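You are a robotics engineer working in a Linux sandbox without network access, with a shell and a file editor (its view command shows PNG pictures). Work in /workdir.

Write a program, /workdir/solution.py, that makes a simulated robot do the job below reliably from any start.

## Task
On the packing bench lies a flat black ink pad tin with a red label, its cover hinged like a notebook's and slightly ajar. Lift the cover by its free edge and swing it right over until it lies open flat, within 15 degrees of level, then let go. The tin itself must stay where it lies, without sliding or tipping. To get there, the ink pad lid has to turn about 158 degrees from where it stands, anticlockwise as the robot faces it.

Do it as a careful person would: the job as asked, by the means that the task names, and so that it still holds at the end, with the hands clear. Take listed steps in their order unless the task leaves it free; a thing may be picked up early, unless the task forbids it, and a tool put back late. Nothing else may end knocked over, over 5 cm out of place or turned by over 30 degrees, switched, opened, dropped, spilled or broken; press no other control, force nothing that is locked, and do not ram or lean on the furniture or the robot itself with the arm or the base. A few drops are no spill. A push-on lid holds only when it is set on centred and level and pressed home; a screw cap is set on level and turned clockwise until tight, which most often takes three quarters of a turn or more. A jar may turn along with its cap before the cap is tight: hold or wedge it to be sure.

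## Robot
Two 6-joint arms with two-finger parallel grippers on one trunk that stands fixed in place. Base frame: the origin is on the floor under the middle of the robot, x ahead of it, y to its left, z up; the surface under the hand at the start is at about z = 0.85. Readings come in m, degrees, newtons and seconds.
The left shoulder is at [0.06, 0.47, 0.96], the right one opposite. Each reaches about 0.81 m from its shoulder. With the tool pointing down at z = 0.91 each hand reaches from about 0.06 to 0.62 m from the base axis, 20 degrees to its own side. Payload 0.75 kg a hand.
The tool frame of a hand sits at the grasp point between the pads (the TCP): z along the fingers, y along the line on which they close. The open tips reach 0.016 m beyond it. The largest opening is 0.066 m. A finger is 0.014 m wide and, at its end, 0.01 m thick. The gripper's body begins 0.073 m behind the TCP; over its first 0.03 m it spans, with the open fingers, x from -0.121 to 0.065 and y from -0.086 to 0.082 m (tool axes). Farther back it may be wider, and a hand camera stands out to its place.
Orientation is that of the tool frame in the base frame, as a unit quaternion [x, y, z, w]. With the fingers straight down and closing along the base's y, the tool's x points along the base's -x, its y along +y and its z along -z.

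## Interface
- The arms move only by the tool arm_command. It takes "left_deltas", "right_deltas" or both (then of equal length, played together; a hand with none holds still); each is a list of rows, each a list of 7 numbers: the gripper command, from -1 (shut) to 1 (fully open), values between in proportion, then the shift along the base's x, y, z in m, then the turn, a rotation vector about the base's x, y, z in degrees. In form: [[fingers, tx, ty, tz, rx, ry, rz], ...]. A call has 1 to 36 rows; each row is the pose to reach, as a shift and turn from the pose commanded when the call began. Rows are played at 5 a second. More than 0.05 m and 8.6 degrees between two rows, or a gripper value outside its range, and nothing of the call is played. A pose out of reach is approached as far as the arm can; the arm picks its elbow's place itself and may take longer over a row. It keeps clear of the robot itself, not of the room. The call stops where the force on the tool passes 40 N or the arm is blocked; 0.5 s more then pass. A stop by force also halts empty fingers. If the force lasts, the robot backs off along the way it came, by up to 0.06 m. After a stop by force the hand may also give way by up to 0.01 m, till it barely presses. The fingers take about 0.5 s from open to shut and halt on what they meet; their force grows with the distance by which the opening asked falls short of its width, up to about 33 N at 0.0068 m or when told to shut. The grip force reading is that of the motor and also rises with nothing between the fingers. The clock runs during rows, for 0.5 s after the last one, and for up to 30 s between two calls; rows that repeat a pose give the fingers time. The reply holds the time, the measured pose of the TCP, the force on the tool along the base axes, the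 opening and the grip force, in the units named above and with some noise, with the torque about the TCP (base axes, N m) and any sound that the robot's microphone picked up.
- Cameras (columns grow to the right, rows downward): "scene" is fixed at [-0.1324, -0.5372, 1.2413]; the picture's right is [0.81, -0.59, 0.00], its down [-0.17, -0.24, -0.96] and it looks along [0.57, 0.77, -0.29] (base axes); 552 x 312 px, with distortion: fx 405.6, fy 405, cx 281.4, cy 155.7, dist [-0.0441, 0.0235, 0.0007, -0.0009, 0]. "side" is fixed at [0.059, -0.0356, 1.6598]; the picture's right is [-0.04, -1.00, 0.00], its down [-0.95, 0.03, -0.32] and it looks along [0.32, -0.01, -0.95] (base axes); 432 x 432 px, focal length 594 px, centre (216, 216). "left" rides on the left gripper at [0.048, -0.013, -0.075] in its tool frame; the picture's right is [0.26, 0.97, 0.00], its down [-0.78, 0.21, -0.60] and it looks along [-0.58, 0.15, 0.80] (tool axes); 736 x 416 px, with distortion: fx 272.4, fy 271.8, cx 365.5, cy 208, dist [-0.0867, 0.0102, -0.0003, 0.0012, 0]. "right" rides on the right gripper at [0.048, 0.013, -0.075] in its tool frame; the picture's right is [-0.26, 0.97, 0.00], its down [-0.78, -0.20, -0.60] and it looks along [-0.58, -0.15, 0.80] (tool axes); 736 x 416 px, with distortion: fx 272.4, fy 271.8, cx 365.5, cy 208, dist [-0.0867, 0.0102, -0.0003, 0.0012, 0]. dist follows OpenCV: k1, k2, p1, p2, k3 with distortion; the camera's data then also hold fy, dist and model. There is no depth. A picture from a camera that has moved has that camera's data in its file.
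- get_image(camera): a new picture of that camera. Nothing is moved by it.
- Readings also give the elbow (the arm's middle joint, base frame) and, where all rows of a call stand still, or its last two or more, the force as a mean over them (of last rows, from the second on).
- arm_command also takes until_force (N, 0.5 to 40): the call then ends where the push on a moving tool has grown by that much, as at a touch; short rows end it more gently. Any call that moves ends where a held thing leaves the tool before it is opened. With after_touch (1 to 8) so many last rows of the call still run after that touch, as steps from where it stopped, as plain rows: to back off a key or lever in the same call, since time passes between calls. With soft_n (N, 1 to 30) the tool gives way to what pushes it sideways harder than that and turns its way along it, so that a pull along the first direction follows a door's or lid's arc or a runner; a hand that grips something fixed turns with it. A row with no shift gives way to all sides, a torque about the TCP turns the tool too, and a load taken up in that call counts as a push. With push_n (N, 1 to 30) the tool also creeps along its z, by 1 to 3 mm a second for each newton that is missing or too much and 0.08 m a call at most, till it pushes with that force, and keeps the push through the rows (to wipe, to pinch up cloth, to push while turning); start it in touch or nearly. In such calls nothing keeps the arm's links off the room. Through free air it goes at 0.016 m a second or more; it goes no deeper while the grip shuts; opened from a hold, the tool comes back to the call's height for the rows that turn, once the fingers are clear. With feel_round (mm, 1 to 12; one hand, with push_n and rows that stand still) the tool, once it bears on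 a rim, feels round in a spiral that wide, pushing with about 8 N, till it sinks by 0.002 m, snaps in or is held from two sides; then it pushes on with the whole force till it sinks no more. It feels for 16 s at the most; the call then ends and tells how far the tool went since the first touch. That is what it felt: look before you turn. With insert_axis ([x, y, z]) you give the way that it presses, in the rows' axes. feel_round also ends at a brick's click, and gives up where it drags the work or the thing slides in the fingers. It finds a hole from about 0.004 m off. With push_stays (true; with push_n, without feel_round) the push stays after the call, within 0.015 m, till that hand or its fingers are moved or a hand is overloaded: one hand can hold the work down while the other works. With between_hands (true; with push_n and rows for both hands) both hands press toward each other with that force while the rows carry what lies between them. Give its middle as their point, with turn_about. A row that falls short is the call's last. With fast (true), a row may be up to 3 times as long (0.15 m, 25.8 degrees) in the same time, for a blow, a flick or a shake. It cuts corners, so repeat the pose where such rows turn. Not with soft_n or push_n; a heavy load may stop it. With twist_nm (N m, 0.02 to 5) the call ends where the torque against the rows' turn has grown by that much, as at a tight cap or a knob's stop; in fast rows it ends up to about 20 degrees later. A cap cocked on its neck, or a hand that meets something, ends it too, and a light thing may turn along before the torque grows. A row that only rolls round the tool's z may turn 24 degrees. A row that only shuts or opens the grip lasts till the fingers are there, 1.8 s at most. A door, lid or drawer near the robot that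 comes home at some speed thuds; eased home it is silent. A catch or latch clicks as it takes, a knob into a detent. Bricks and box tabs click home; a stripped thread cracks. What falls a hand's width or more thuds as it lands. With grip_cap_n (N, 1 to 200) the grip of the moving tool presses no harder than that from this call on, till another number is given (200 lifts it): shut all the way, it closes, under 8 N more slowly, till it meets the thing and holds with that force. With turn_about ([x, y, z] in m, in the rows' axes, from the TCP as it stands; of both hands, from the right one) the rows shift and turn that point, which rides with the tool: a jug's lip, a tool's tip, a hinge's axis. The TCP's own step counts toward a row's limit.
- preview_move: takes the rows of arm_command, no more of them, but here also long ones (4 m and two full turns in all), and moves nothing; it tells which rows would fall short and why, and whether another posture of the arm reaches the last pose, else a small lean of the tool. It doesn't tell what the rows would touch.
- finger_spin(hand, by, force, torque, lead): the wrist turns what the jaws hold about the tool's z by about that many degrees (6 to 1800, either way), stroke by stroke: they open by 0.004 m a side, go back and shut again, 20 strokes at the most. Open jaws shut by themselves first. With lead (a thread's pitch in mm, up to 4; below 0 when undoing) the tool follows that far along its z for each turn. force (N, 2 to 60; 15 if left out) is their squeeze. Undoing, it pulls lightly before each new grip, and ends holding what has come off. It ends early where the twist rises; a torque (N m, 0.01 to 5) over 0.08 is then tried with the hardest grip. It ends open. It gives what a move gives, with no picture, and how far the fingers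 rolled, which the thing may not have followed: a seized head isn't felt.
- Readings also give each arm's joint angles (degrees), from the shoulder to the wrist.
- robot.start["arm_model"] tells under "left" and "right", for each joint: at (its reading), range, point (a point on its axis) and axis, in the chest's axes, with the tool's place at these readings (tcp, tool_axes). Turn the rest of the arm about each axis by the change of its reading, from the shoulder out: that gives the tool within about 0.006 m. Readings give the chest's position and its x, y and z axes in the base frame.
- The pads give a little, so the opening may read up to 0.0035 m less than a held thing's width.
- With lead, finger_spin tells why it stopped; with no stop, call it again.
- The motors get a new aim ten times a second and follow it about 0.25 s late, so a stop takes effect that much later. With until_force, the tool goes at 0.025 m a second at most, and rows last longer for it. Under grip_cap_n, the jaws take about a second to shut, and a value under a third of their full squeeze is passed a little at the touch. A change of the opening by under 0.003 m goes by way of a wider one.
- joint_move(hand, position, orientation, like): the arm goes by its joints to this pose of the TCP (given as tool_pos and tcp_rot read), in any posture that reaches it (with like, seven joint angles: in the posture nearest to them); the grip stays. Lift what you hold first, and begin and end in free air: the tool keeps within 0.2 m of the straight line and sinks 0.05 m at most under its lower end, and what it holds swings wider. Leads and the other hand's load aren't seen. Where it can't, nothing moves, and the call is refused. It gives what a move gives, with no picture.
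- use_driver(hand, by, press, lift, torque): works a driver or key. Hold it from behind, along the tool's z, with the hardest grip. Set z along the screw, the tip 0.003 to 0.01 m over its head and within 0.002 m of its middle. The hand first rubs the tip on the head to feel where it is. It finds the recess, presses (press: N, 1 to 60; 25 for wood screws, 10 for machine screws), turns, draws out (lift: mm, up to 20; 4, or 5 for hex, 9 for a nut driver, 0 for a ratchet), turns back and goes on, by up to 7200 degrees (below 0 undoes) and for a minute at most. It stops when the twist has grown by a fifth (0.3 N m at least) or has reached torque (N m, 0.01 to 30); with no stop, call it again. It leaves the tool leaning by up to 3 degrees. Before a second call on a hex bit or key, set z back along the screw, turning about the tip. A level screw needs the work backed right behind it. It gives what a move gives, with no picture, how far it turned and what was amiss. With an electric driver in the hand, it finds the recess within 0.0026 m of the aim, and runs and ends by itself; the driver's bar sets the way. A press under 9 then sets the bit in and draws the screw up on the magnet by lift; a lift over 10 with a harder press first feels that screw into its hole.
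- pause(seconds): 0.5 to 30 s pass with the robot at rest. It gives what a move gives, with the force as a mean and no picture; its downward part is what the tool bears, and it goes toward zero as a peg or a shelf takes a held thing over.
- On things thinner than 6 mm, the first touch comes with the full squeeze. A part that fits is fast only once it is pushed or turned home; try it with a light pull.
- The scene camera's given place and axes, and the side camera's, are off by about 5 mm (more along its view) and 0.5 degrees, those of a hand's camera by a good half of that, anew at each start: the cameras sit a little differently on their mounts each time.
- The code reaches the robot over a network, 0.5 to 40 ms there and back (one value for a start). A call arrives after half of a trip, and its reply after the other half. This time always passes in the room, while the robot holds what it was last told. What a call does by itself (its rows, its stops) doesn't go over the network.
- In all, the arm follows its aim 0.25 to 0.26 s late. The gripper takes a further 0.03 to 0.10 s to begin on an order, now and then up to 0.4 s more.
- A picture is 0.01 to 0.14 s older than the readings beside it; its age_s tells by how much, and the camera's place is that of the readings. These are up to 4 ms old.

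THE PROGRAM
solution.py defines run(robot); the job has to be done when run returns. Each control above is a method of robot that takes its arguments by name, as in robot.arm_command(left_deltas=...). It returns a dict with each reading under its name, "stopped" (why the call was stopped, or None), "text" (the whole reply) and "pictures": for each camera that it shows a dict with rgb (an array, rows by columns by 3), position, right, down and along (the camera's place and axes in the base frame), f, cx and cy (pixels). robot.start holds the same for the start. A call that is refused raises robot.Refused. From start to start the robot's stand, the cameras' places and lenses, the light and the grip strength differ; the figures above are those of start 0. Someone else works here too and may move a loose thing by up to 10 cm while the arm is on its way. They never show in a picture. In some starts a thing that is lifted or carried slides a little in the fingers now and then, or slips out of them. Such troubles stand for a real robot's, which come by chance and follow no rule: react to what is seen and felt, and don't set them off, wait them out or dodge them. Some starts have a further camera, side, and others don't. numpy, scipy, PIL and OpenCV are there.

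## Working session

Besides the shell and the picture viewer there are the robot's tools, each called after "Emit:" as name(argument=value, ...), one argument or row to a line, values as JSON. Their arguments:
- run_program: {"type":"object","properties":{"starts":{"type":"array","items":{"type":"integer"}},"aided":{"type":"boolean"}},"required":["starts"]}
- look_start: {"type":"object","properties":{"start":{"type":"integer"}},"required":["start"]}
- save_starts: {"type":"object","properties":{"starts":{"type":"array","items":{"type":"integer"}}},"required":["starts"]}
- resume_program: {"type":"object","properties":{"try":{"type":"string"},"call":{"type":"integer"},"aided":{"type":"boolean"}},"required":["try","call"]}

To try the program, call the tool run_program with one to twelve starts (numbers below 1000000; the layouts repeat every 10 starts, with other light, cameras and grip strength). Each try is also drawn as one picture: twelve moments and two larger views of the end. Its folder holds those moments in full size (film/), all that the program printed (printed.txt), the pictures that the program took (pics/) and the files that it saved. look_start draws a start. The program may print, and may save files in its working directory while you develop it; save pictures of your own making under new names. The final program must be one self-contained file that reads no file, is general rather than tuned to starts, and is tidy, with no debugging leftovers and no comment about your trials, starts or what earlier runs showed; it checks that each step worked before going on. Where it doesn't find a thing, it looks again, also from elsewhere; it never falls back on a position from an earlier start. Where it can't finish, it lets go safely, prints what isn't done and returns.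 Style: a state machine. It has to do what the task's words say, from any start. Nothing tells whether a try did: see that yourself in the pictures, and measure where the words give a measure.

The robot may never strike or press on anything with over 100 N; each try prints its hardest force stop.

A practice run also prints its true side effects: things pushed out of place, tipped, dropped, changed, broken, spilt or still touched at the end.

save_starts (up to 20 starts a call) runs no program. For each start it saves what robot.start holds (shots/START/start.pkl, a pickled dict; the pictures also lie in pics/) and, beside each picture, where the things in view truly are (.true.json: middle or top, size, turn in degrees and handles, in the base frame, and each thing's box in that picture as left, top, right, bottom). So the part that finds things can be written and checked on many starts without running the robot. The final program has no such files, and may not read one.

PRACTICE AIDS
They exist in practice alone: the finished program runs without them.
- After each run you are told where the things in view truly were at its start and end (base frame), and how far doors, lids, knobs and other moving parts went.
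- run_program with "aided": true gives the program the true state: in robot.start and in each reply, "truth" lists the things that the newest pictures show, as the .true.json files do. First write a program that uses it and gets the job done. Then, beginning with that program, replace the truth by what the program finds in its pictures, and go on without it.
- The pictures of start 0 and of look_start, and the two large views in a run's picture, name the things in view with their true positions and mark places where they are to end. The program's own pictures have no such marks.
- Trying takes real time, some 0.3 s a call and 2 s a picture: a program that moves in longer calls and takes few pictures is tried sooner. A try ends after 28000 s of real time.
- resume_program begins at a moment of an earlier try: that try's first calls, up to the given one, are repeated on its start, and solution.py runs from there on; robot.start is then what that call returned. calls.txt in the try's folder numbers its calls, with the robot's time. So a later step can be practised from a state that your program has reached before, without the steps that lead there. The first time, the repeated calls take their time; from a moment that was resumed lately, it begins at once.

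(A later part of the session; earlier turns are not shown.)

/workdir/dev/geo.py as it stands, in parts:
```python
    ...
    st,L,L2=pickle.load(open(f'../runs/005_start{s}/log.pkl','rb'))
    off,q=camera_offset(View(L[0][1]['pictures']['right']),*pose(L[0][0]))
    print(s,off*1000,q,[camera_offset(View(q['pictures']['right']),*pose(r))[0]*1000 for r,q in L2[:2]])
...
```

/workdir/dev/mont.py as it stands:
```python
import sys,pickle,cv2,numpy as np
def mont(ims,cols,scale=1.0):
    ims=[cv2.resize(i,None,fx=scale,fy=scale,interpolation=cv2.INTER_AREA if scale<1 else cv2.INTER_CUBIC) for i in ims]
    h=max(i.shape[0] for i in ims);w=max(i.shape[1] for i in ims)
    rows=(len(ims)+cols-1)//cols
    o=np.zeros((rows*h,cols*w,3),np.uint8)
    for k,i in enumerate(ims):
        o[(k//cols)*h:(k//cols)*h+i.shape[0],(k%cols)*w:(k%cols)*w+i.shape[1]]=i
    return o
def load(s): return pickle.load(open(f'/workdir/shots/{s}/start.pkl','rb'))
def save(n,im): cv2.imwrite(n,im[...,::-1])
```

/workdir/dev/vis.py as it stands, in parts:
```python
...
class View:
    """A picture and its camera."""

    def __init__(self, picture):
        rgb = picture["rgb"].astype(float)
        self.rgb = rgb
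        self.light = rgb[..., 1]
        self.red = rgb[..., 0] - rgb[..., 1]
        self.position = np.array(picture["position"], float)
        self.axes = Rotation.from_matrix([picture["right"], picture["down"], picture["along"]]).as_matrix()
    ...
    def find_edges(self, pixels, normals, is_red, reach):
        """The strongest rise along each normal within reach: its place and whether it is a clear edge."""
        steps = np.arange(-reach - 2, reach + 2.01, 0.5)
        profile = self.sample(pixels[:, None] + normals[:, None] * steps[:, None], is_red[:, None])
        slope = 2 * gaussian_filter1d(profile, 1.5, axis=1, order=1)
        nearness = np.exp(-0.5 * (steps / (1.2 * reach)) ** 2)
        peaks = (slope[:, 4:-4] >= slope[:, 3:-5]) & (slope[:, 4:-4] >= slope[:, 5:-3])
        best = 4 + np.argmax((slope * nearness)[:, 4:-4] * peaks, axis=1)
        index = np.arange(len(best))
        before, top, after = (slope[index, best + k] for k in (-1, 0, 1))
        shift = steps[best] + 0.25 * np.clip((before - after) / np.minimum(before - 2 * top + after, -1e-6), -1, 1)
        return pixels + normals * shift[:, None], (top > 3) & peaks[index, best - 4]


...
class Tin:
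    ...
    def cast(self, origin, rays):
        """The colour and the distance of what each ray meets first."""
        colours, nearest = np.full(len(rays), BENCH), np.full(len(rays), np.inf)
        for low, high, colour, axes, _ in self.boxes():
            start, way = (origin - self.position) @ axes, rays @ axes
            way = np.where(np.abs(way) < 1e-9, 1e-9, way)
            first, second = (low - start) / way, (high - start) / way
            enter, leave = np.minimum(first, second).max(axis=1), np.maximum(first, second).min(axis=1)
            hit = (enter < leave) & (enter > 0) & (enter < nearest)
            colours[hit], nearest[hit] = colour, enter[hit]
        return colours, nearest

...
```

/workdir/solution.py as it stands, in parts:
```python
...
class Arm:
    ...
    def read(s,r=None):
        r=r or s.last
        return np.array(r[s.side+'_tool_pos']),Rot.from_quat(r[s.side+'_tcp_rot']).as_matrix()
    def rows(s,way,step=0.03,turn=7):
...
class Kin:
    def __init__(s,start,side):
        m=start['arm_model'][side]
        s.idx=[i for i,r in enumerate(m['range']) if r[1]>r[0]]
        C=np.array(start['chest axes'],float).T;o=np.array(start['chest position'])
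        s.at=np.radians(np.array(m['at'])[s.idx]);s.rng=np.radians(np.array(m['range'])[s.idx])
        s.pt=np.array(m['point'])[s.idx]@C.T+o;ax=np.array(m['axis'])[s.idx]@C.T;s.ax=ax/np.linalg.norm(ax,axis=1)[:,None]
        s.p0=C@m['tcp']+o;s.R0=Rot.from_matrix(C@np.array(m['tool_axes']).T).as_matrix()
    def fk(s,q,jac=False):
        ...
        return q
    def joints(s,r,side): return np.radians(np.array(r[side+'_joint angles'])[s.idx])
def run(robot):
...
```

```bash
cd /workdir/dev; cat > main.py <<'E'
"""Open the ink pad tin: hook one fingertip under the cover's free edge and carry it round the hinge.

The tin is light and its hinge holds by friction, so the cover is never clamped: it rests on the
fingertip, which follows the hinge's arc. The hand camera measures the tin against that fingertip.
"""
import functools

import cv2
import numpy as np
from scipy.ndimage import gaussian_filter1d, map_coordinates
from scipy.spatial.transform import Rotation

# The tin. Its frame: origin in the middle of the hinge, x along the hinge, y away from the tray, z up.
# Boxes are (low corner, high corner, colour); those of the cover are given for the shut tin.
BENCH, BLACK, RED = range(3)
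TRAY = ((-0.055, -0.074, -0.010), (0.055, -0.002, 0.0), BLACK)
PAD = ((-0.050, -0.069, -0.005), (0.050, -0.0073, 0.0033), RED)
HINGE = ((-0.045, -0.003, -0.002), (0.045, 0.002, 0.002), BLACK)
COVER = ((-0.055, -0.074, 0.0002), (0.055, -0.002, 0.007), BLACK)
TAB = ((-0.015, -0.080, 0.0028), (0.015, -0.073, 0.0052), BLACK)
LABEL = ((-0.0462, -0.064, 0.007), (0.0462, -0.012, 0.007001), RED)
PARTS = [(TRAY, False), (PAD, False), (HINGE, False), (COVER, True), (TAB, True), (LABEL, True)]
HINGE_Z = 0.86
AJAR, LAID_FLAT, FLAT_ENOUGH = 17.0, 173.0, 169.0

# The open hand, in tool axes. The outline is that of the finger on the +y side: outer edge, end, inner edge.
FINGER_OUTLINE = np.array([[0.0127, 0.0517, -0.0226], [0.0049, 0.035, 0.016], [0.0049, 0.033, 0.016],
                           [-0.0049, 0.033, 0.016], [-0.0187, 0.0368, -0.0226]])
FINGERTIP = np.array([0.0, -0.033, 0.016])
DOWN = np.diag([-1.0, 1.0, -1.0])

# The arm's joints: how far a command has to lead before a joint moves, and its usual offset under gravity.
FRICTION = np.radians([0.2, 0.95, 0.42, 0.1, 0.1, 0.1])
SAG = np.radians([0.1, 0.0, -0.7, -0.4, 0.1, 0.0])

# The fingertip's way. Columns: cover angle; the tip's distance from the hinge along the cover and its
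# depth in the cover's hollow (m); the tool's lean from the vertical. At first the tip slides outward
# under the rim, so that friction offsets the finger's sideways push on the tin.
ARC = np.array([[17.0, 0.0640, -0.0016, 58.0],
                [30.0, 0.0668, 0.0004, 58.0],
                [45.0, 0.0695, 0.0013, 57.0],
                [60.0, 0.0680, 0.0029, 55.0],
                [80.0, 0.0660, 0.0055, 52.0],
                [120.0, 0.0640, 0.0050, 46.0],
                [150.0, 0.0630, 0.0035, 43.0],
                [175.0, 0.0620, 0.0005, 42.0]])
CHECKPOINTS = (30.0, 45.0, 65.0, 90.0, 115.0, 140.0, 160.0)
LEFT_PARKED = np.array([0.30, 0.42, 1.10])
VANTAGES = [(0.26, -0.30, 1.12), (0.26, -0.12, 1.12), (0.26, 0.02, 1.10), (0.38, -0.12, 1.12), (0.18, -0.15, 1.12)]
MAX_ATTEMPTS = 6


class Trouble(Exception):
    """A step did not work as planned."""


# ---------------------------------------------------------------- geometry

def turn(vector):
    return cv2.Rodrigues(np.asarray(vector, float))[0]


def turn_vector(matrix):
    return Rotation.from_matrix(matrix).as_rotvec()


def about_x(degrees):
    return turn([np.radians(degrees), 0, 0])


def about_z(degrees):
    return turn([0, 0, np.radians(degrees)])


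def degrees_between(first, second):
    return np.degrees(np.linalg.norm(turn_vector(first @ second.T)))


def unit(vectors):
    return vectors / np.maximum(np.linalg.norm(vectors, axis=-1, keepdims=True), 1e-12)


def on_arc(angle):
    """The fingertip's place in the tin's frame, and the tool's lean, when it bears on the cover at this angle."""
    radius, depth, lean = (np.interp(angle, ARC[:, 0], column) for column in ARC.T[1:])
    return about_x(-angle) @ [0.0, -radius, depth], lean


# ---------------------------------------------------------------- vision

class View:
    """A picture and its camera."""

    def __init__(self, picture):
        self.rgb = picture["rgb"].astype(float)
        linear = self.rgb ** 2 / 200
        self.level, self.light, self.red = linear[..., 0], linear[..., 1], linear[..., 0] - linear[..., 1]
        self.position = np.array(picture["position"], float)
        self.axes = Rotation.from_matrix([picture["right"], picture["down"], picture["along"]]).as_matrix()
        self.focal = np.array([picture["f"], picture.get("fy", picture["f"])])
        self.centre = np.array([picture["cx"], picture["cy"]])
        self.dist = np.array(picture.get("dist", np.zeros(5)), float)
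        self.hidden = np.zeros(self.light.shape, np.uint8)

    def project(self, points):
        local = (points - self.position) @ self.axes.T
        x, y = np.clip(local[:, :2] / np.maximum(local[:, 2:], 1e-3), -2.5, 2.5).T
        k1, k2, p1, p2, k3 = self.dist
        r2 = x * x + y * y
        gain = 1 + r2 * (k1 + r2 * (k2 + r2 * k3))
        bent = np.c_[x * gain + 2 * p1 * x * y + p2 * (r2 + 2 * x * x),
                     y * gain + p1 * (r2 + 2 * y * y) + 2 * p2 * x * y]
        return bent * self.focal + self.centre

    def rays(self, pixels):
        matrix = np.array([[self.focal[0], 0, self.centre[0]], [0, self.focal[1], self.centre[1]], [0, 0, 1]])
        flat = cv2.undistortPoints(np.asarray(pixels, float).reshape(-1, 1, 2), matrix, self.dist)[:, 0]
        return unit(np.c_[flat, np.ones(len(flat))] @ self.axes)

    def shows(self, pixels):
        rows, columns = self.light.shape
        inside = np.all((pixels > 3) & (pixels < [columns - 4, rows - 4]), axis=1)
        column, row = np.clip(np.round(pixels), 0, [columns - 1, rows - 1]).astype(int).T
        return inside & (self.hidden[row, column] == 0)

    def sample(self, pixels, is_red):
        """The redness or the brightness at the pixels, and the level against which a contrast there counts."""
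        level, light, red = (map_coordinates(plane, [pixels[..., 1], pixels[..., 0]], order=1, mode="nearest")
                             for plane in (self.level, self.light, self.red))
        return np.where(is_red, red, light), level + 3

    def best_shift(self, pixels, normals, is_red, reach):
        """The shift in pixels that lays an outline on the most edges."""
        steps = np.arange(-reach, reach + 1, 3.0)
        shifts = np.stack(np.meshgrid(steps, steps), axis=-1).reshape(-1, 1, 2)
        (high, level), (low, other) = (self.sample(pixels + shifts + k * normals, is_red) for k in (3.5, -3.5))
        return shifts[np.argmax(np.clip((high - low) / (level + other), -0.5, 0.5).sum(axis=1)), 0]

    def find_edges(self, pixels, normals, is_red, reach):
        """The strongest rise along each normal within reach: its place and whether it is a clear edge."""
        steps = np.arange(-reach - 2, reach + 2.01, 0.5)
        profile, level = self.sample(pixels[:, None] + normals[:, None] * steps[:, None], is_red[:, None])
        slope = 2 * gaussian_filter1d(profile, 1.5, axis=1, order=1)
        contrast = (slope / gaussian_filter1d(level, 2.0, axis=1))[:, 4:-4]
        contrast *= (slope[:, 4:-4] >= slope[:, 3:-5]) & (slope[:, 4:-4] >= slope[:, 5:-3])
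        best = np.argmax(contrast * np.exp(-0.5 * (steps[4:-4] / (1.2 * reach)) ** 2), axis=1)
        index = np.arange(len(best))
        before, top, after = (slope[index, best + k] for k in (3, 4, 5))
        fine = np.clip((before - after) / np.minimum(before - 2 * top + after, -1e-6), -1, 1)
        return pixels + normals * (steps[best + 4] + 0.25 * fine)[:, None], contrast[index, best] > 0.08


def fit_outline(view, outline, spread, reaches):
    """Fit parameters, which start at zero with the given prior spread, so that an outline lies on the edges.

    outline(parameters) gives a function from parameters to pixels, the edges' normals, and which edges are red.
    Returns the parameters and the share of the outline that lies on edges.
    """
    parameters = np.zeros(len(spread))
    for reach in reaches:
        place, normals, is_red = outline(parameters)
        if len(normals) < 40:
            return parameters, 0.0
        targets, clear = view.find_edges(place(parameters), normals, is_red, reach)

        def misfit(values):
            return ((place(values) - targets) * normals).sum(axis=1)

        for _ in range(4):
            residual = misfit(parameters)
            jacobian = np.array([(misfit(parameters + step) - residual) * 1e3 for step in np.diag(spread * 1e-3)])
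            weighted = jacobian * (clear / (1 + (residual / (0.25 * reach)) ** 2) ** 2)
            parameters = parameters - spread * np.linalg.solve(weighted @ jacobian.T + np.eye(len(spread)),
                                                               weighted @ residual + parameters / spread)
    return parameters, np.mean(clear & (np.abs(misfit(parameters)) < 1.0))


@functools.cache
def edge_points(spacing=0.003):
    """Points on the edges of the tin's boxes, the edges' directions, and which points are on the cover."""
    points, along, on_cover = [], [], []
    for (low, high, _), moves in PARTS:
        for axis in range(3):
            run = np.arange(low[axis] + spacing, high[axis] - spacing / 2, spacing)
            second, third = (axis + 1) % 3, (axis + 2) % 3
            for u in {round(low[second], 5), round(high[second], 5)}:
                for v in {round(low[third], 5), round(high[third], 5)}:
                    edge = np.zeros((len(run), 3))
                    edge[:, axis], edge[:, second], edge[:, third] = run, u, v
                    points.append(edge)
                    along.append(np.tile(np.eye(3)[axis], (len(run), 1)))
                    on_cover.append(np.full(len(run), moves))
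    return np.vstack(points), np.vstack(along), np.concatenate(on_cover)


class Tin:
    """The tin's pose, its cover's angle in degrees, and how well a picture bore them out (0 to 1)."""

    def __init__(self, position, axes, angle, quality=0.0):
        self.position, self.axes, self.angle, self.quality = position, axes, angle, quality

    @property
    def yaw(self):
        return np.degrees(np.arctan2(self.axes[1, 0], self.axes[0, 0]))

    def changed(self, change, quality=0.0):
        return Tin(self.position + change[:3], turn(change[3:6]) @ self.axes, self.angle + change[6], quality)

    def place(self, points, on_cover):
        return np.where(on_cover[:, None], points @ about_x(-self.angle).T, points) @ self.axes.T + self.position

    def cast(self, origin, rays):
        """The colour and the distance of what each ray meets first."""
        colours, nearest = np.full(len(rays), BENCH), np.full(len(rays), np.inf)
        for (low, high, colour), moves in PARTS:
            axes = self.axes @ about_x(-self.angle) if moves else self.axes
            start, way = (origin - self.position) @ axes, rays @ axes + 1e-12
            first, second = (low - start) / way, (high - start) / way
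            enter, leave = np.minimum(first, second).max(axis=1), np.maximum(first, second).min(axis=1)
            hit = (enter < leave) & (enter > 0) & (enter < nearest)
            colours[hit], nearest[hit] = colour, enter[hit]
        return colours, nearest

    def outline(self, view):
        """The edge points that show a contrast: points, on the cover, normals toward the brighter side, red edge."""
        points, along, on_cover = edge_points()
        world = self.place(points, on_cover)
        ahead = self.place(points + 1e-4 * along, on_cover)
        distance = np.linalg.norm(world - view.position, axis=1)
        rays = unit(world - view.position)
        across = unit(np.cross(rays, ahead - world)) / view.focal[0]
        (far_a, _), (a, depth_a), (b, depth_b), (far_b, _) = (self.cast(view.position, rays + k * across)
                                                              for k in (-2.0, -0.1, 0.1, 2.0))
        pixels = view.project(world)
        keep = ((a != b) & (a == far_a) & (b == far_b) & view.shows(pixels)
                & (np.minimum(depth_a, depth_b) > distance - 0.002))
        is_red = (a != BENCH) & (b != BENCH)
        tangent = unit(view.project(ahead) - pixels)
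        normals = np.c_[-tangent[:, 1], tangent[:, 0]]
        toward_b = (normals * (view.project(view.position + rays + across) - pixels)).sum(axis=1) > 0
        normals *= np.where(toward_b == np.where(is_red, b == RED, b == BENCH), 1.0, -1.0)[:, None]
        return points[keep], on_cover[keep], normals[keep], is_red[keep]

    def aligned(self, view, reach):
        """This tin, moved across the view by up to so many pixels to where the picture shows its outline."""
        points, on_cover, normals, is_red = self.outline(view)
        if len(points) == 0:
            return self
        world = self.place(points, on_cover)
        shift = view.best_shift(view.project(world), normals, is_red, reach)
        middle = world.mean(axis=0)
        ray = view.rays(view.project(middle[None]) + shift)[0]
        move = view.position + ray * np.linalg.norm(middle - view.position) - middle
        return Tin(self.position + move, self.axes, self.angle)

    def fitted(self, view, shift, tilt, swing):
        """This tin fitted to the picture, given how unsure its place (m), its axes and its angle (degrees) are."""
        def outline(change):
            points, on_cover, normals, is_red = self.changed(change).outline(view)
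            return lambda values: view.project(self.changed(values).place(points, on_cover)), normals, is_red

        spread = np.array([shift] * 3 + [np.radians(tilt)] * 3 + [swing])
        return self.changed(*fit_outline(view, outline, spread, (10, 8, 6, 4, 3, 2, 2)))


def best_of(tins):
    return max(tins, key=lambda tin: tin.quality, default=None)


def find_tin(view, angle, tilt):
    """The tin, from a red patch the size of its label or pad that the whole model bears out; else None."""
    red, others = view.rgb[..., 0], view.rgb[..., 1:].max(axis=2)
    mask = ((red > 1.7 * others) & (red - others > 18)).astype(np.uint8)
    seed = about_x(-angle) @ np.mean(LABEL[:2], axis=0) if angle < 50 else np.mean(PAD[:2], axis=0)
    found = []
    for contour in cv2.findContours(mask, cv2.RETR_EXTERNAL, cv2.CHAIN_APPROX_NONE)[0]:
        rays = view.rays(contour[:, 0])
        if cv2.contourArea(contour) < 80 or rays[:, 2].max() > -0.05:
            continue
        patch = view.position + rays * ((HINGE_Z + seed[2] - view.position[2]) / rays[:, 2:])
        corners = cv2.boxPoints(cv2.minAreaRect(patch[:, :2].astype(np.float32)))
        short, long = sorted((corners[1] - corners[0], corners[2] - corners[1]), key=np.linalg.norm)
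        if not (0.05 < np.linalg.norm(long) < 0.16 and 0.015 < np.linalg.norm(short) < 0.11):
            continue
        yaw = (np.degrees(np.arctan2(long[1], long[0])) + 90) % 180 - 90
        middle = np.append(corners.mean(axis=0), patch[0, 2])
        for twist in (0, -15, 15):
            axes = about_z(yaw + twist)
            found.append(Tin(middle - axes @ seed, axes, angle).aligned(view, 21).fitted(view, 0.02, tilt, 3.0))
            if found[-1].quality > 0.9:
                break
    return best_of(tin for tin in found if tin.quality > 0.6 and abs(tin.position[2] - HINGE_Z) < 0.04)


def camera_offset(view):
    """How far a hand camera (its view in tool axes) sits from its given place, judged by the open fingertips."""
    points, along = [], []
    for side in (-1, 1):
        corners = FINGER_OUTLINE * [1, side, 1]
        for first, count, low, high in ((0, 16, 0.3, 0.95), (2, 10, 0.2, 0.8), (3, 16, 0.05, 0.7)):
            edge = corners[first + 1] - corners[first]
            points.append(corners[first] + np.linspace(low, high, count)[:, None] * edge)
            along.append(np.tile(side * unit(edge), (count, 1)))
    points, along = np.vstack(points), np.vstack(along)

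    def place(offset):
        return view.project(points - offset)

    def outline(offset):
        tangent = unit(place(offset - 1e-4 * along) - place(offset))
        return place, np.c_[-tangent[:, 1], tangent[:, 0]], np.zeros(len(points), bool)

    return fit_outline(view, outline, np.full(3, 0.005), (28, 20, 12, 6, 3, 2))


def finger_mask(view):
    """The pixels that the open fingers cover in a hand camera's view (in tool axes)."""
    mask = np.zeros(view.light.shape, np.uint8)
    for side in (-1, 1):
        back, outer, _, inner, root = view.project(FINGER_OUTLINE * [1, side, 1])
        left, right = outer + 600 * unit(back - outer), inner + 600 * unit(root - inner)
        cv2.fillPoly(mask, [np.round([left, outer, inner, right, left + right - outer]).astype(np.int32)], 1)
    return cv2.dilate(mask, np.ones((9, 9), np.uint8))


# ---------------------------------------------------------------- motion

class Arm:
    """One arm with its fingers open. Poses are (fingertip, tool axes) as the motors read them."""

    def __init__(self, robot, side):
        self.robot, self.side = robot, side
        model = robot.start["arm_model"][side]
        self.used = [k for k, (low, high) in enumerate(model["range"]) if high > low]
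        chest, origin = np.array(robot.start["chest axes"], float).T, np.array(robot.start["chest position"])
        self.home = np.radians(model["at"])[self.used]
        self.limits = np.radians(model["range"])[self.used]
        self.points = np.array(model["point"])[self.used] @ chest.T + origin
        self.spindles = unit(np.array(model["axis"])[self.used] @ chest.T)
        self.home_axes = Rotation.from_matrix(chest @ np.transpose(model["tool_axes"])).as_matrix()
        self.home_tip = chest @ model["tcp"] + origin + self.home_axes @ FINGERTIP
        self.joints = self.read_joints(robot.start)
        self.commanded = self.joints.copy()
        self.sag, self.lead = SAG.copy(), np.zeros(len(self.used))

    def forward(self, joints):
        """The fingertip, the tool's axes and their Jacobian."""
        axes, shift, spindles, points = np.eye(3), np.zeros(3), [], []
        for spindle, point, angle in zip(self.spindles, self.points, joints - self.home):
            spindles.append(axes @ spindle)
            points.append(axes @ point + shift)
            rotation = turn(spindle * angle)
            shift, axes = shift + axes @ (point - rotation @ point), axes @ rotation
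        tip = axes @ self.home_tip + shift
        return tip, axes @ self.home_axes, np.vstack([np.cross(spindles, tip - points).T, np.transpose(spindles)])

    def inverse(self, tip, axes, joints):
        """The joint angles for a pose, near the given ones; None if it is out of reach."""
        for _ in range(50):
            now, now_axes, jacobian = self.forward(joints)
            error = np.r_[tip - now, turn_vector(axes @ now_axes.T)]
            if np.abs(error).max() < 1e-5:
                return joints if np.all((joints > self.limits[:, 0]) & (joints < self.limits[:, 1])) else None
            step = np.linalg.solve(jacobian.T @ jacobian + 1e-6 * np.eye(len(joints)), jacobian.T @ error)
            joints = joints + step * min(1.0, 0.3 / np.abs(step).max())
        return None

    def read_joints(self, reading):
        coarse = np.radians(reading[self.side + "_joint angles"])[self.used]
        axes = Rotation.from_quat(reading[self.side + "_tcp_rot"]).as_matrix()
        fine = self.inverse(reading[self.side + "_tool_pos"] + axes @ FINGERTIP, axes, coarse)
        return coarse if fine is None else fine

    @property
    def pose(self):
        return self.forward(self.joints)[:2]

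    def plan(self, poses, step):
        """Joint angles, one set a row, along straight lines through the poses."""
        (tip, axes), rows = self.pose, [self.joints]
        for next_tip, next_axes in poses:
            twist = turn_vector(next_axes @ axes.T)
            count = max(1, int(np.ceil(max(np.linalg.norm(next_tip - tip) / step, np.linalg.norm(twist) / 0.07))))
            for share in np.arange(1, count + 1) / count:
                rows.append(self.inverse(tip + share * (next_tip - tip), turn(share * twist) @ axes, rows[-1]))
                if rows[-1] is None:
                    raise Trouble("a pose is out of the arm's reach")
            tip, axes = next_tip, next_axes
        return rows[1:]

    def move(self, poses, step):
        """Go through the poses at so many metres a row, leading each joint by its friction."""
        goals = self.plan(poses, step)
        for first in range(0, len(goals), 34):
            commands = []
            for goal in goals[first:first + 34]:
                self.lead = np.clip(self.lead + 12 * (goal - self.joints), -FRICTION, FRICTION)
                self.joints = goal
                commands.append(goal + self.sag + self.lead)
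            self.play(commands + commands[-1:], learn=0.7 if step < 0.008 else 0.3)

    def play(self, commands, learn):
        """Send joint commands as tool rows, then learn from where the arm came to rest."""
        poses = [self.forward(joints)[:2] for joints in [self.commanded] + commands]
        (origin, origin_axes), *targets = [(tip - axes @ FINGERTIP, axes) for tip, axes in poses]
        rows = [[1.0, *(tcp - origin).tolist(), *np.degrees(turn_vector(axes @ origin_axes.T)).tolist()]
                for tcp, axes in targets]
        try:
            reading = self.robot.arm_command(**{self.side + "_deltas": rows})
        except self.robot.Refused as refusal:
            self.joints = self.read_joints(self.robot.pause(seconds=0.5))
            raise Trouble(f"a move was refused: {refusal}")
        measured = self.read_joints(reading)
        miss = np.linalg.norm(self.forward(measured)[0] - self.pose[0])
        if reading["stopped"] or miss > 0.03:
            self.joints, self.commanded = measured, measured + self.sag
            raise Trouble(f"the {self.side} arm stopped short: {reading['stopped'] or 'it lags behind'}")
        self.commanded = commands[-1]
        self.sag = self.sag + learn * (self.joints - measured)
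        self.joints = measured
        self.lead = np.clip(self.commanded - self.sag - measured, -FRICTION, FRICTION)


class Hand:
    """The right hand with its camera. It learns how the camera sits and how the tool is turned against its reading."""

    def __init__(self, robot):
        self.robot, self.arm = robot, Arm(robot, "right")
        view, (tip, axes) = View(robot.start["pictures"]["right"]), self.arm.pose
        self.camera_place, self.camera_axes = (view.position - tip) @ axes + FINGERTIP, view.axes @ axes
        self.offset, self.offset_quality = np.zeros(3), 0.0
        self.skew = np.eye(3)

    def look(self):
        """A new view, its camera placed by the fingertip, and that fingertip's position."""
        view = View(self.robot.get_image(camera="right")["pictures"]["right"])
        axes = view.axes.T @ self.camera_axes
        tip = view.position + axes @ (FINGERTIP - self.camera_place)
        view.position, view.axes = self.camera_place, self.camera_axes
        if self.offset_quality < 0.95:
            offset, quality = camera_offset(view)
            if quality > self.offset_quality:
                self.offset, self.offset_quality = offset, quality
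        view.position = self.camera_place + self.offset
        view.hidden = finger_mask(view)
        axes = self.skew @ axes
        view.position, view.axes = tip + axes @ (view.position - FINGERTIP), self.camera_axes @ axes.T
        return view, tip

    def levelled(self, seen, tip, yaw):
        """The seen tin, laid level at this yaw; what it seemed to be turned by is put down to the hand."""
        correction = about_z(yaw) @ seen.axes.T
        self.skew = correction @ self.skew
        return Tin(tip + correction @ (seen.position - tip), about_z(yaw), seen.angle, seen.quality)

    def move(self, tin, places, step):
        """Take the fingertip through places, each a point in the tin's frame and the tool's lean."""
        self.arm.move([(tin.position + tin.axes @ point, self.skew.T @ tin.axes @ about_x(lean) @ DOWN)
                       for point, lean in places], step)

    def tip_in(self, tin):
        return (self.arm.pose[0] - tin.position) @ tin.axes


# ---------------------------------------------------------------- the job

class Job:
    """The state machine. Each state does a step, checks it and returns the next state, or None at the end."""

    def __init__(self, robot):
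        self.robot = robot
        self.left, self.hand = Arm(robot, "left"), Hand(robot)
        self.tin = None
        self.angle = AJAR
        self.attempts = 0

    def run(self):
        state = self.make_room
        while state:
            try:
                state = state()
            except Trouble as trouble:
                print(f"{state.__name__}: {trouble}")
                state = self.back_off

    def track(self, angle, shift, tilt, swing):
        """Measure the tin anew from the hand, given how unsure it is; returns how far its place changed."""
        view, tip = self.hand.look()
        guess = Tin(self.tin.position, self.tin.axes, angle)
        seen = guess.fitted(view, shift, tilt, swing)
        if seen.quality < 0.85:
            seen = best_of([seen, guess.aligned(view, 45).fitted(view, shift, tilt, swing)])
        if seen.quality < 0.6 or degrees_between(seen.axes, guess.axes) > 3 * tilt + 2:
            raise Trouble("the hand camera does not show the tin as expected")
        self.tin, self.angle = self.hand.levelled(seen, tip, guess.yaw), seen.angle
        return np.linalg.norm(self.tin.position - guess.position)

    def sighting(self, cameras):
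        """The tin as the best of these cameras shows it now, or None."""
        found = []
        for camera in cameras:
            if camera in self.robot.start["pictures"]:
                view = View(self.robot.get_image(camera=camera)["pictures"][camera])
                found.append(find_tin(view, self.angle, 6.0 if camera in ("left", "right") else 1.0))
                if found[-1] and found[-1].quality > 0.85:
                    break
        return best_of(filter(None, found))

    def make_room(self):
        self.left.move([(LEFT_PARKED, DOWN)], 0.02)
        return self.survey

    def survey(self):
        """Find the tin; the fixed cameras come first, as they give its heading best."""
        for vantage in [None] + VANTAGES:
            if vantage:
                self.hand.arm.move([(np.array(vantage), DOWN)], 0.02)
            seen = self.sighting(("side", "scene")) or self.sighting(("right", "left"))
            if seen:
                self.tin = Tin(np.append(seen.position[:2], HINGE_Z), about_z(seen.yaw), seen.angle)
                return self.inspect
        print("Not done: the ink pad tin was not found.")
        return None

    def inspect(self):
        """From above, measure the camera's seat on the hand and the tin against the fingertip."""
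        for point in ((-0.04, -0.08, 0.125), (-0.07, -0.10, 0.125), (-0.01, -0.06, 0.15)):
            self.hand.move(self.tin, [(point, 20.0)], 0.02)
            view, tip = self.hand.look()
            seen = best_of(filter(None, [find_tin(view, self.angle, 6.0),
                                         self.tin.aligned(view, 45).fitted(view, 0.02, 6.0, 5.0)]))
            if seen.quality > 0.75 and self.hand.offset_quality > 0.8:
                if np.linalg.norm(seen.position - self.tin.position) > 0.06 or abs(seen.yaw - self.tin.yaw) > 12:
                    raise Trouble("the tin is no longer where it was seen")
                self.tin, self.angle = self.hand.levelled(seen, tip, self.tin.yaw), seen.angle
                return self.approach
        raise Trouble("the hand camera does not show the tin and the fingertips clearly")

    def entry(self, distance, rise=0.0):
        """A place on the fingertip's way in behind the cover, so far from where it ends."""
        point, lean = on_arc(self.angle - (2.5 if self.angle < 25 else 5.0))
        slope = np.radians(np.interp(self.angle, (20, 90), (14, 90 - lean)))
        return point + distance * np.array([0, -np.cos(slope), np.sin(slope)]) + [0, 0, rise], lean

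    def approach(self):
        """Come down in front of the free edge, measuring anew at each stop."""
        point, lean = self.entry(0.065, 0.04)
        self.hand.move(self.tin, [(point, (lean + 20) / 2)], 0.02)
        self.track(self.angle, 0.015, 3.0, 2.0)
        self.hand.move(self.tin, [self.entry(0.055, 0.018)], 0.012)
        self.track(self.angle, 0.010, 2.0, 2.0)
        for _ in range(4):
            self.hand.move(self.tin, [self.entry(0.032)], 0.005)
            if self.track(self.angle, 0.005, 1.0, 1.0) < 0.003:
                return self.hook
        raise Trouble("the tin's place does not settle")

    def hook(self):
        """Slip the lower fingertip in behind the free edge without touching."""
        for distance in (0.026, 0.020):
            self.hand.move(self.tin, [self.entry(distance)], 0.003)
        if self.track(self.angle, 0.003, 1.0, 1.0) > 0.004:
            raise Trouble("the tin has moved")
        for distance in (0.015, 0.010, 0.005, 0.0):
            self.hand.move(self.tin, [self.entry(distance)], 0.003)
        self.track(self.angle, 0.003, 1.0, 2.0)
        if np.linalg.norm((self.hand.tip_in(self.tin) - self.entry(0.0)[0]) * [0.3, 1, 1]) > 0.005:
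            raise Trouble("the fingertip is not behind the free edge")
        return self.swing

    def carry(self, start, end):
        """Move the fingertip along the arc from one cover angle to another, in short corrected strokes."""
        stroke = 4.0 if start < 55 else 8.0
        angles = np.linspace(start, end, 2 * max(1, int(np.ceil((end - start) / stroke))) + 1)[1:]
        for pair in angles.reshape(-1, 2):
            self.hand.move(self.tin, [on_arc(angle) for angle in pair], 0.004)

    def swing(self):
        """Carry the cover over, checking on the way that it follows and that the tin stays."""
        reached = self.angle - 2.0
        for goal in CHECKPOINTS:
            if goal > self.angle + 5:
                self.carry(reached, goal)
                moved = self.track(goal, 0.003, 0.7, 4.0)
                if self.angle < goal - 10 or moved > 0.007:
                    raise Trouble("the cover does not follow the fingertip as it should")
                reached = goal
        self.carry(reached, LAID_FLAT - 5)
        return self.lay_flat

    def lay_flat(self):
        """Ease the cover down the last degrees, short of the hinge's stop, past which the tin would tip."""
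        reached = LAID_FLAT - 5
        self.track(reached, 0.003, 0.7, 4.0)
        for _ in range(3):
            if self.angle > LAID_FLAT - 2:
                break
            goal = min(reached + LAID_FLAT - self.angle, LAID_FLAT + 4)
            self.carry(reached, goal)
            self.track(LAID_FLAT, 0.003, 0.7, 4.0)
            reached = goal
        return self.let_go

    def let_go(self):
        point = self.hand.tip_in(self.tin)
        self.hand.move(self.tin, [(point + [0, -0.002, 0.02], ARC[-1, 3])], 0.005)
        self.hand.move(self.tin, [((0.0, -0.04, 0.10), ARC[-1, 3])], 0.015)
        return self.verify

    def verify(self):
        """With the hand clear, measure the cover against the tray."""
        self.track(self.angle, 0.008, 2.0, 6.0)
        if self.angle < FLAT_ENOUGH and self.attempts < MAX_ATTEMPTS:
            self.attempts += 1
            return self.approach
        return self.finish

    def back_off(self):
        """Draw the fingertip out the way it came, rise, and start over while attempts are left."""
        tip, axes = self.hand.arm.pose
        if tip[2] < HINGE_Z + 0.11:
            out = tip - 0.04 * axes[:, 2]
            try:
                self.hand.arm.move([(out, axes)], 0.005)
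                self.hand.arm.move([(np.append(out[:2], HINGE_Z + 0.13), axes)], 0.015)
            except Trouble as trouble:
                print(f"back_off: {trouble}")
        self.attempts += 1
        return self.survey if self.attempts <= MAX_ATTEMPTS else self.finish

    def finish(self):
        tip, axes = self.hand.arm.pose
        try:
            self.hand.arm.move([(np.array([tip[0], tip[1] - 0.04, HINGE_Z + 0.18]), axes)], 0.02)
        except Trouble as trouble:
            print(f"finish: {trouble}")
        if self.angle >= 165:
            print(f"Done: the cover lies open, {180 - self.angle:.0f} degrees from level.")
        else:
            print(f"Not done: the cover does not lie flat; it was last seen {self.angle:.0f} degrees open.")
        return None


def run(robot):
    Job(robot).run()
E
cat > wrap.py <<'E'


# ---- development wrapper
import pickle, time
np.set_printoptions(precision=1, suppress=True, linewidth=200)
_LOG = []
_T = {}
def _truth(r):
    for o in r.get('truth') or []:
        if o['name'] == 'ink pad lid': _T['lid'] = o['now']
        if o['name'] == 'red ink pad': _T['tin'] = (o['centre'], o['yaw'], o['tilt'])
_track, _move, _look = Job.track, Hand.move, Hand.look
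def _dlook(self):
    v, tip = _look(self); self.last_view = v; return v, tip
def _dtrack(self, angle, *a):
    try:
        m = _track(self, angle, *a)
    finally:
        v = self.hand.last_view
        _LOG.append(dict(rgb=v.rgb.astype(np.uint8), pos=v.position, axes=v.axes, hidden=v.hidden, guess=angle, tin=(self.tin.position, self.tin.axes, self.tin.angle), truth=dict(_T)))
    t = self.hand.tip_in(self.tin)
    print('TRK %5.1f->%5.1f q%.2f d%.1f P' % (angle, self.angle, self.tin.quality, m * 1000), self.tin.position * 1000, 'skew', np.degrees(turn_vector(self.hand.skew)), 'rn', about_x(self.angle) @ t * 1000, _T)
    return m
def _dmove(self, tin, places, step):
    _move(self, tin, places, step)
    print('   mv', np.array(places[-1][0]) * 1000, 'err', (self.tip_in(tin) - places[-1][0]) * 1000, 'sag', np.degrees(self.arm.sag), 'lead', np.degrees(self.arm.lead))
Job.track, Hand.move, Hand.look = _dtrack, _dmove, _dlook
class _Proxy:
    def __init__(s, r): s._r = r
    def __getattr__(s, k):
        f = getattr(s._r, k)
        if k not in ('get_image', 'arm_command'): return f
        def g(**kw):
            r = f(**kw); _truth(r); return r
        return g
def run(robot):
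    import io, contextlib
    buf = io.StringIO(); t0 = time.process_time()
    try:
        with contextlib.redirect_stdout(buf):
            job = Job(_Proxy(robot)); job.run()
            print('mount', job.hand.offset * 1000, job.hand.offset_quality, 'cpu', time.process_time() - t0)
    finally:
        open('dev.txt', 'w').write(buf.getvalue()); pickle.dump(_LOG, open('log.pkl', 'wb'))
        print('\n'.join(l for l in buf.getvalue().split('\n') if not l.startswith(('TRK', '   mv'))))
E
cat main.py wrap.py > ../solution.py; cat > tv2.py <<'E'
from mont import *
from main import *
import json
np.set_printoptions(precision=1,suppress=True,linewidth=190)
class R: pass
for s in range(20):
    d=load(s);piv=np.array([o for o in json.load(open(f'../shots/{s}/pics/000_scene.true.json'))['things'] if o['name']=='ink pad lid'][0]['pivot'])
    r=R();r.start=d;r.get_image=lambda camera:d
    h=Hand(r);hv,tip=h.look()
    out=f'{s:2d} mount {h.offset*1000} {h.offset_quality:.2f}'
    for c in ('scene','side','right'):
        t=find_tin(View(d['pictures'][c]) if c!='right' else hv,17,6 if c=='right' else 1)
        out+=f' | {c} '+('None' if t is None else f'{(t.position-piv)*1000} {t.yaw:.1f} {t.angle:.1f} q{t.quality:.2f}')
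    print(out)
E
time python3 tv2.py
```

```text
 0 mount [-2.5  3.3 -1.3] 0.79 | scene [-3.3 -0.8 -6.7] 0.2 17.8 q0.97 | side [ 3.4 -2.1 -7. ] -0.2 18.3 q0.93 | right [10.9  4.2  3. ] -5.5 17.7 q1.00
 1 mount [-2.3  0.2 -5.2] 0.80 | scene [-3.1 -2.3 -3. ] 0.4 17.4 q0.97 | side [ 4.5 -4.  -9. ] -0.1 18.1 q0.98 | right [18.4 -8.1 -9.2] 1.1 17.2 q1.00
 2 mount [-4.3  1.4  1.1] 0.70 | scene [-9.3 -2.7  1.8] 0.4 17.5 q0.86 | side [-2.6  0.8 -9.4] -0.0 17.6 q0.98 | right [-1.8 -8.7 -8.5] 4.9 17.6 q1.00
 3 mount [-4.4  0.6 -4.2] 0.82 | scene [14.7 -0.8  3. ] 0.2 17.4 q1.00 | side [-1.3 -8.2 -4.8] 0.5 18.2 q0.99 | right [ 0.1 -8.9 -6.2] -0.2 18.1 q1.00
 4 mount [-5.   3.2 -1.3] 0.82 | scene [-10.3  -4.5  -4.1] 0.5 17.8 q0.98 | side [ -2.3  -2.7 -10.3] 0.1 18.3 q1.00 | right [-3.6 -8.3 -3.6] -0.7 17.3 q0.99
 5 mount [-0.1 -3.  -8.4] 0.79 | scene [7.8 3.  0. ] 0.0 18.0 q1.00 | side [-2.2  1.7 -0.6] 0.2 18.4 q0.81 | right [ -3.3 -11.2  -3.6] -2.0 17.9 q1.00
 6 mount [-5.3  3.2  0.3] 1.00 | scene [ 1.7  1.5 -3.8] -0.6 17.7 q1.00 | side [ 1.4  3.6 -9.8] 0.4 18.4 q1.00 | right [20.2  3.2 -2.9] -3.2 17.7 q1.00
 7 mount [-5.7  0.3  0.1] 0.77 | scene [-3.  -7.6 -6. ] -0.0 17.4 q0.93 | side [-0.8 -2.7 -3.2] -0.2 18.2 q0.98 | right [ 9.3 -2.4 -5.2] 1.2 17.1 q1.00
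 8 mount [-3.2  1.2 -5.2] 0.63 | scene [-2.6 -1.  -0.5] 0.4 17.6 q0.99 | side [ 1.9 -0.9 -1.3] 0.1 18.4 q0.99 | right [12.8 -3.8 -2.2] -2.6 16.9 q1.00
 9 mount [-3. -1. -3.] 0.69 | scene [-0.5  1.9  2.2] 0.1 17.5 q0.94 | side [ 2.4 -1.2  1. ] -0.1 17.5 q1.00 | right [ 19.2 -14.5  -6.5] 1.2 17.7 q1.00
10 mount [-2.4 -0.3 -5.2] 0.96 | scene [-8.6 -7.9 -4.7] 0.8 18.4 q0.99 | side [  1.8  -0.9 -10.3] 0.0 18.3 q1.00 | right [20.2  7.7  5.5] -5.3 17.8 q0.99
11 mount [-1.6 -0.2 -6. ] 0.75 | scene [-2.3 -2.5 -0.5] 0.1 17.6 q0.99 | side [ 3.6  1.5 -5.2] 0.2 17.9 q1.00 | right [ 17.5  -9.5 -10.3] 1.4 17.2 q1.00
12 mount [-2.  -0.5 -4.7] 0.80 | scene [ 3.2 -0.4 -4.4] 0.3 17.7 q0.98 | side [-5.4  7.3 -8.4] 0.1 17.8 q0.97 | right [ 7.3 -6.2 -4.9] 4.1 18.0 q1.00
13 mount [-0.1  1.6 -0.7] 0.90 | scene [-6.6 -7.  -3.5] 2.4 18.0 q0.93 | side [ 7.1 -0.6 -2.9] -0.0 18.2 q1.00 | right [ 0.8 -8.6 -5.5] -0.3 17.8 q1.00
14 mount [-8.1 -1.9  1.9] 0.73 | scene [8.8 1.3 3.1] 0.2 17.3 q1.00 | side [ 5.6 -1.5 -2.1] 0.2 18.4 q1.00 | right [-4.4 -8.5 -2.9] -0.6 17.3 q0.91
15 mount [-1.8  0.5  0.4] 0.69 | scene [-1.2  0.2  4.2] 0.9 17.7 q1.00 | side [ 0.4  0.6 -8.5] -0.3 18.6 q0.94 | right [ -2.7 -11.8  -4.8] -2.0 17.3 q1.00
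16 mount [ 1.5 -0.4 -4.3] 0.99 | scene [-1.7 -4.3 -2.6] 0.3 17.9 q0.97 | side [ 2.9  1.5 -7.4] 0.1 17.8 q1.00 | right [16.7  2.4 -1.8] -3.7 17.1 q1.00
17 mount [-6.7  0.8  0.8] 0.68 | scene [-2.7 -0.6  6. ] 0.3 17.9 q0.90 | side [ 7.5  5.1 -2.9] 0.1 18.3 q1.00 | right [ 8.2 -2.3 -5.9] 1.6 17.7 q1.00
18 mount [-0.3 -0.4  1.5] 0.81 | scene [-8.9  3.2 -3.3] -0.4 18.2 q0.99 | side [-3.1  7.6 -3.8] 0.2 17.6 q0.77 | right [11.8 -2.4 -1.9] -2.9 17.9 q1.00
19 mount [-1.5  1.1 -1.2] 0.87 | scene [-2.   2.4  2.5] 0.2 17.4 q0.76 | side [-1.1 -4.3 -3.6] 0.2 18.7 q0.77 | right [ 14.4 -11.6  -6.1] 2.6 18.0 q1.00
real	0m30.418s
user	0m29.685s
sys	0m0.364s
```

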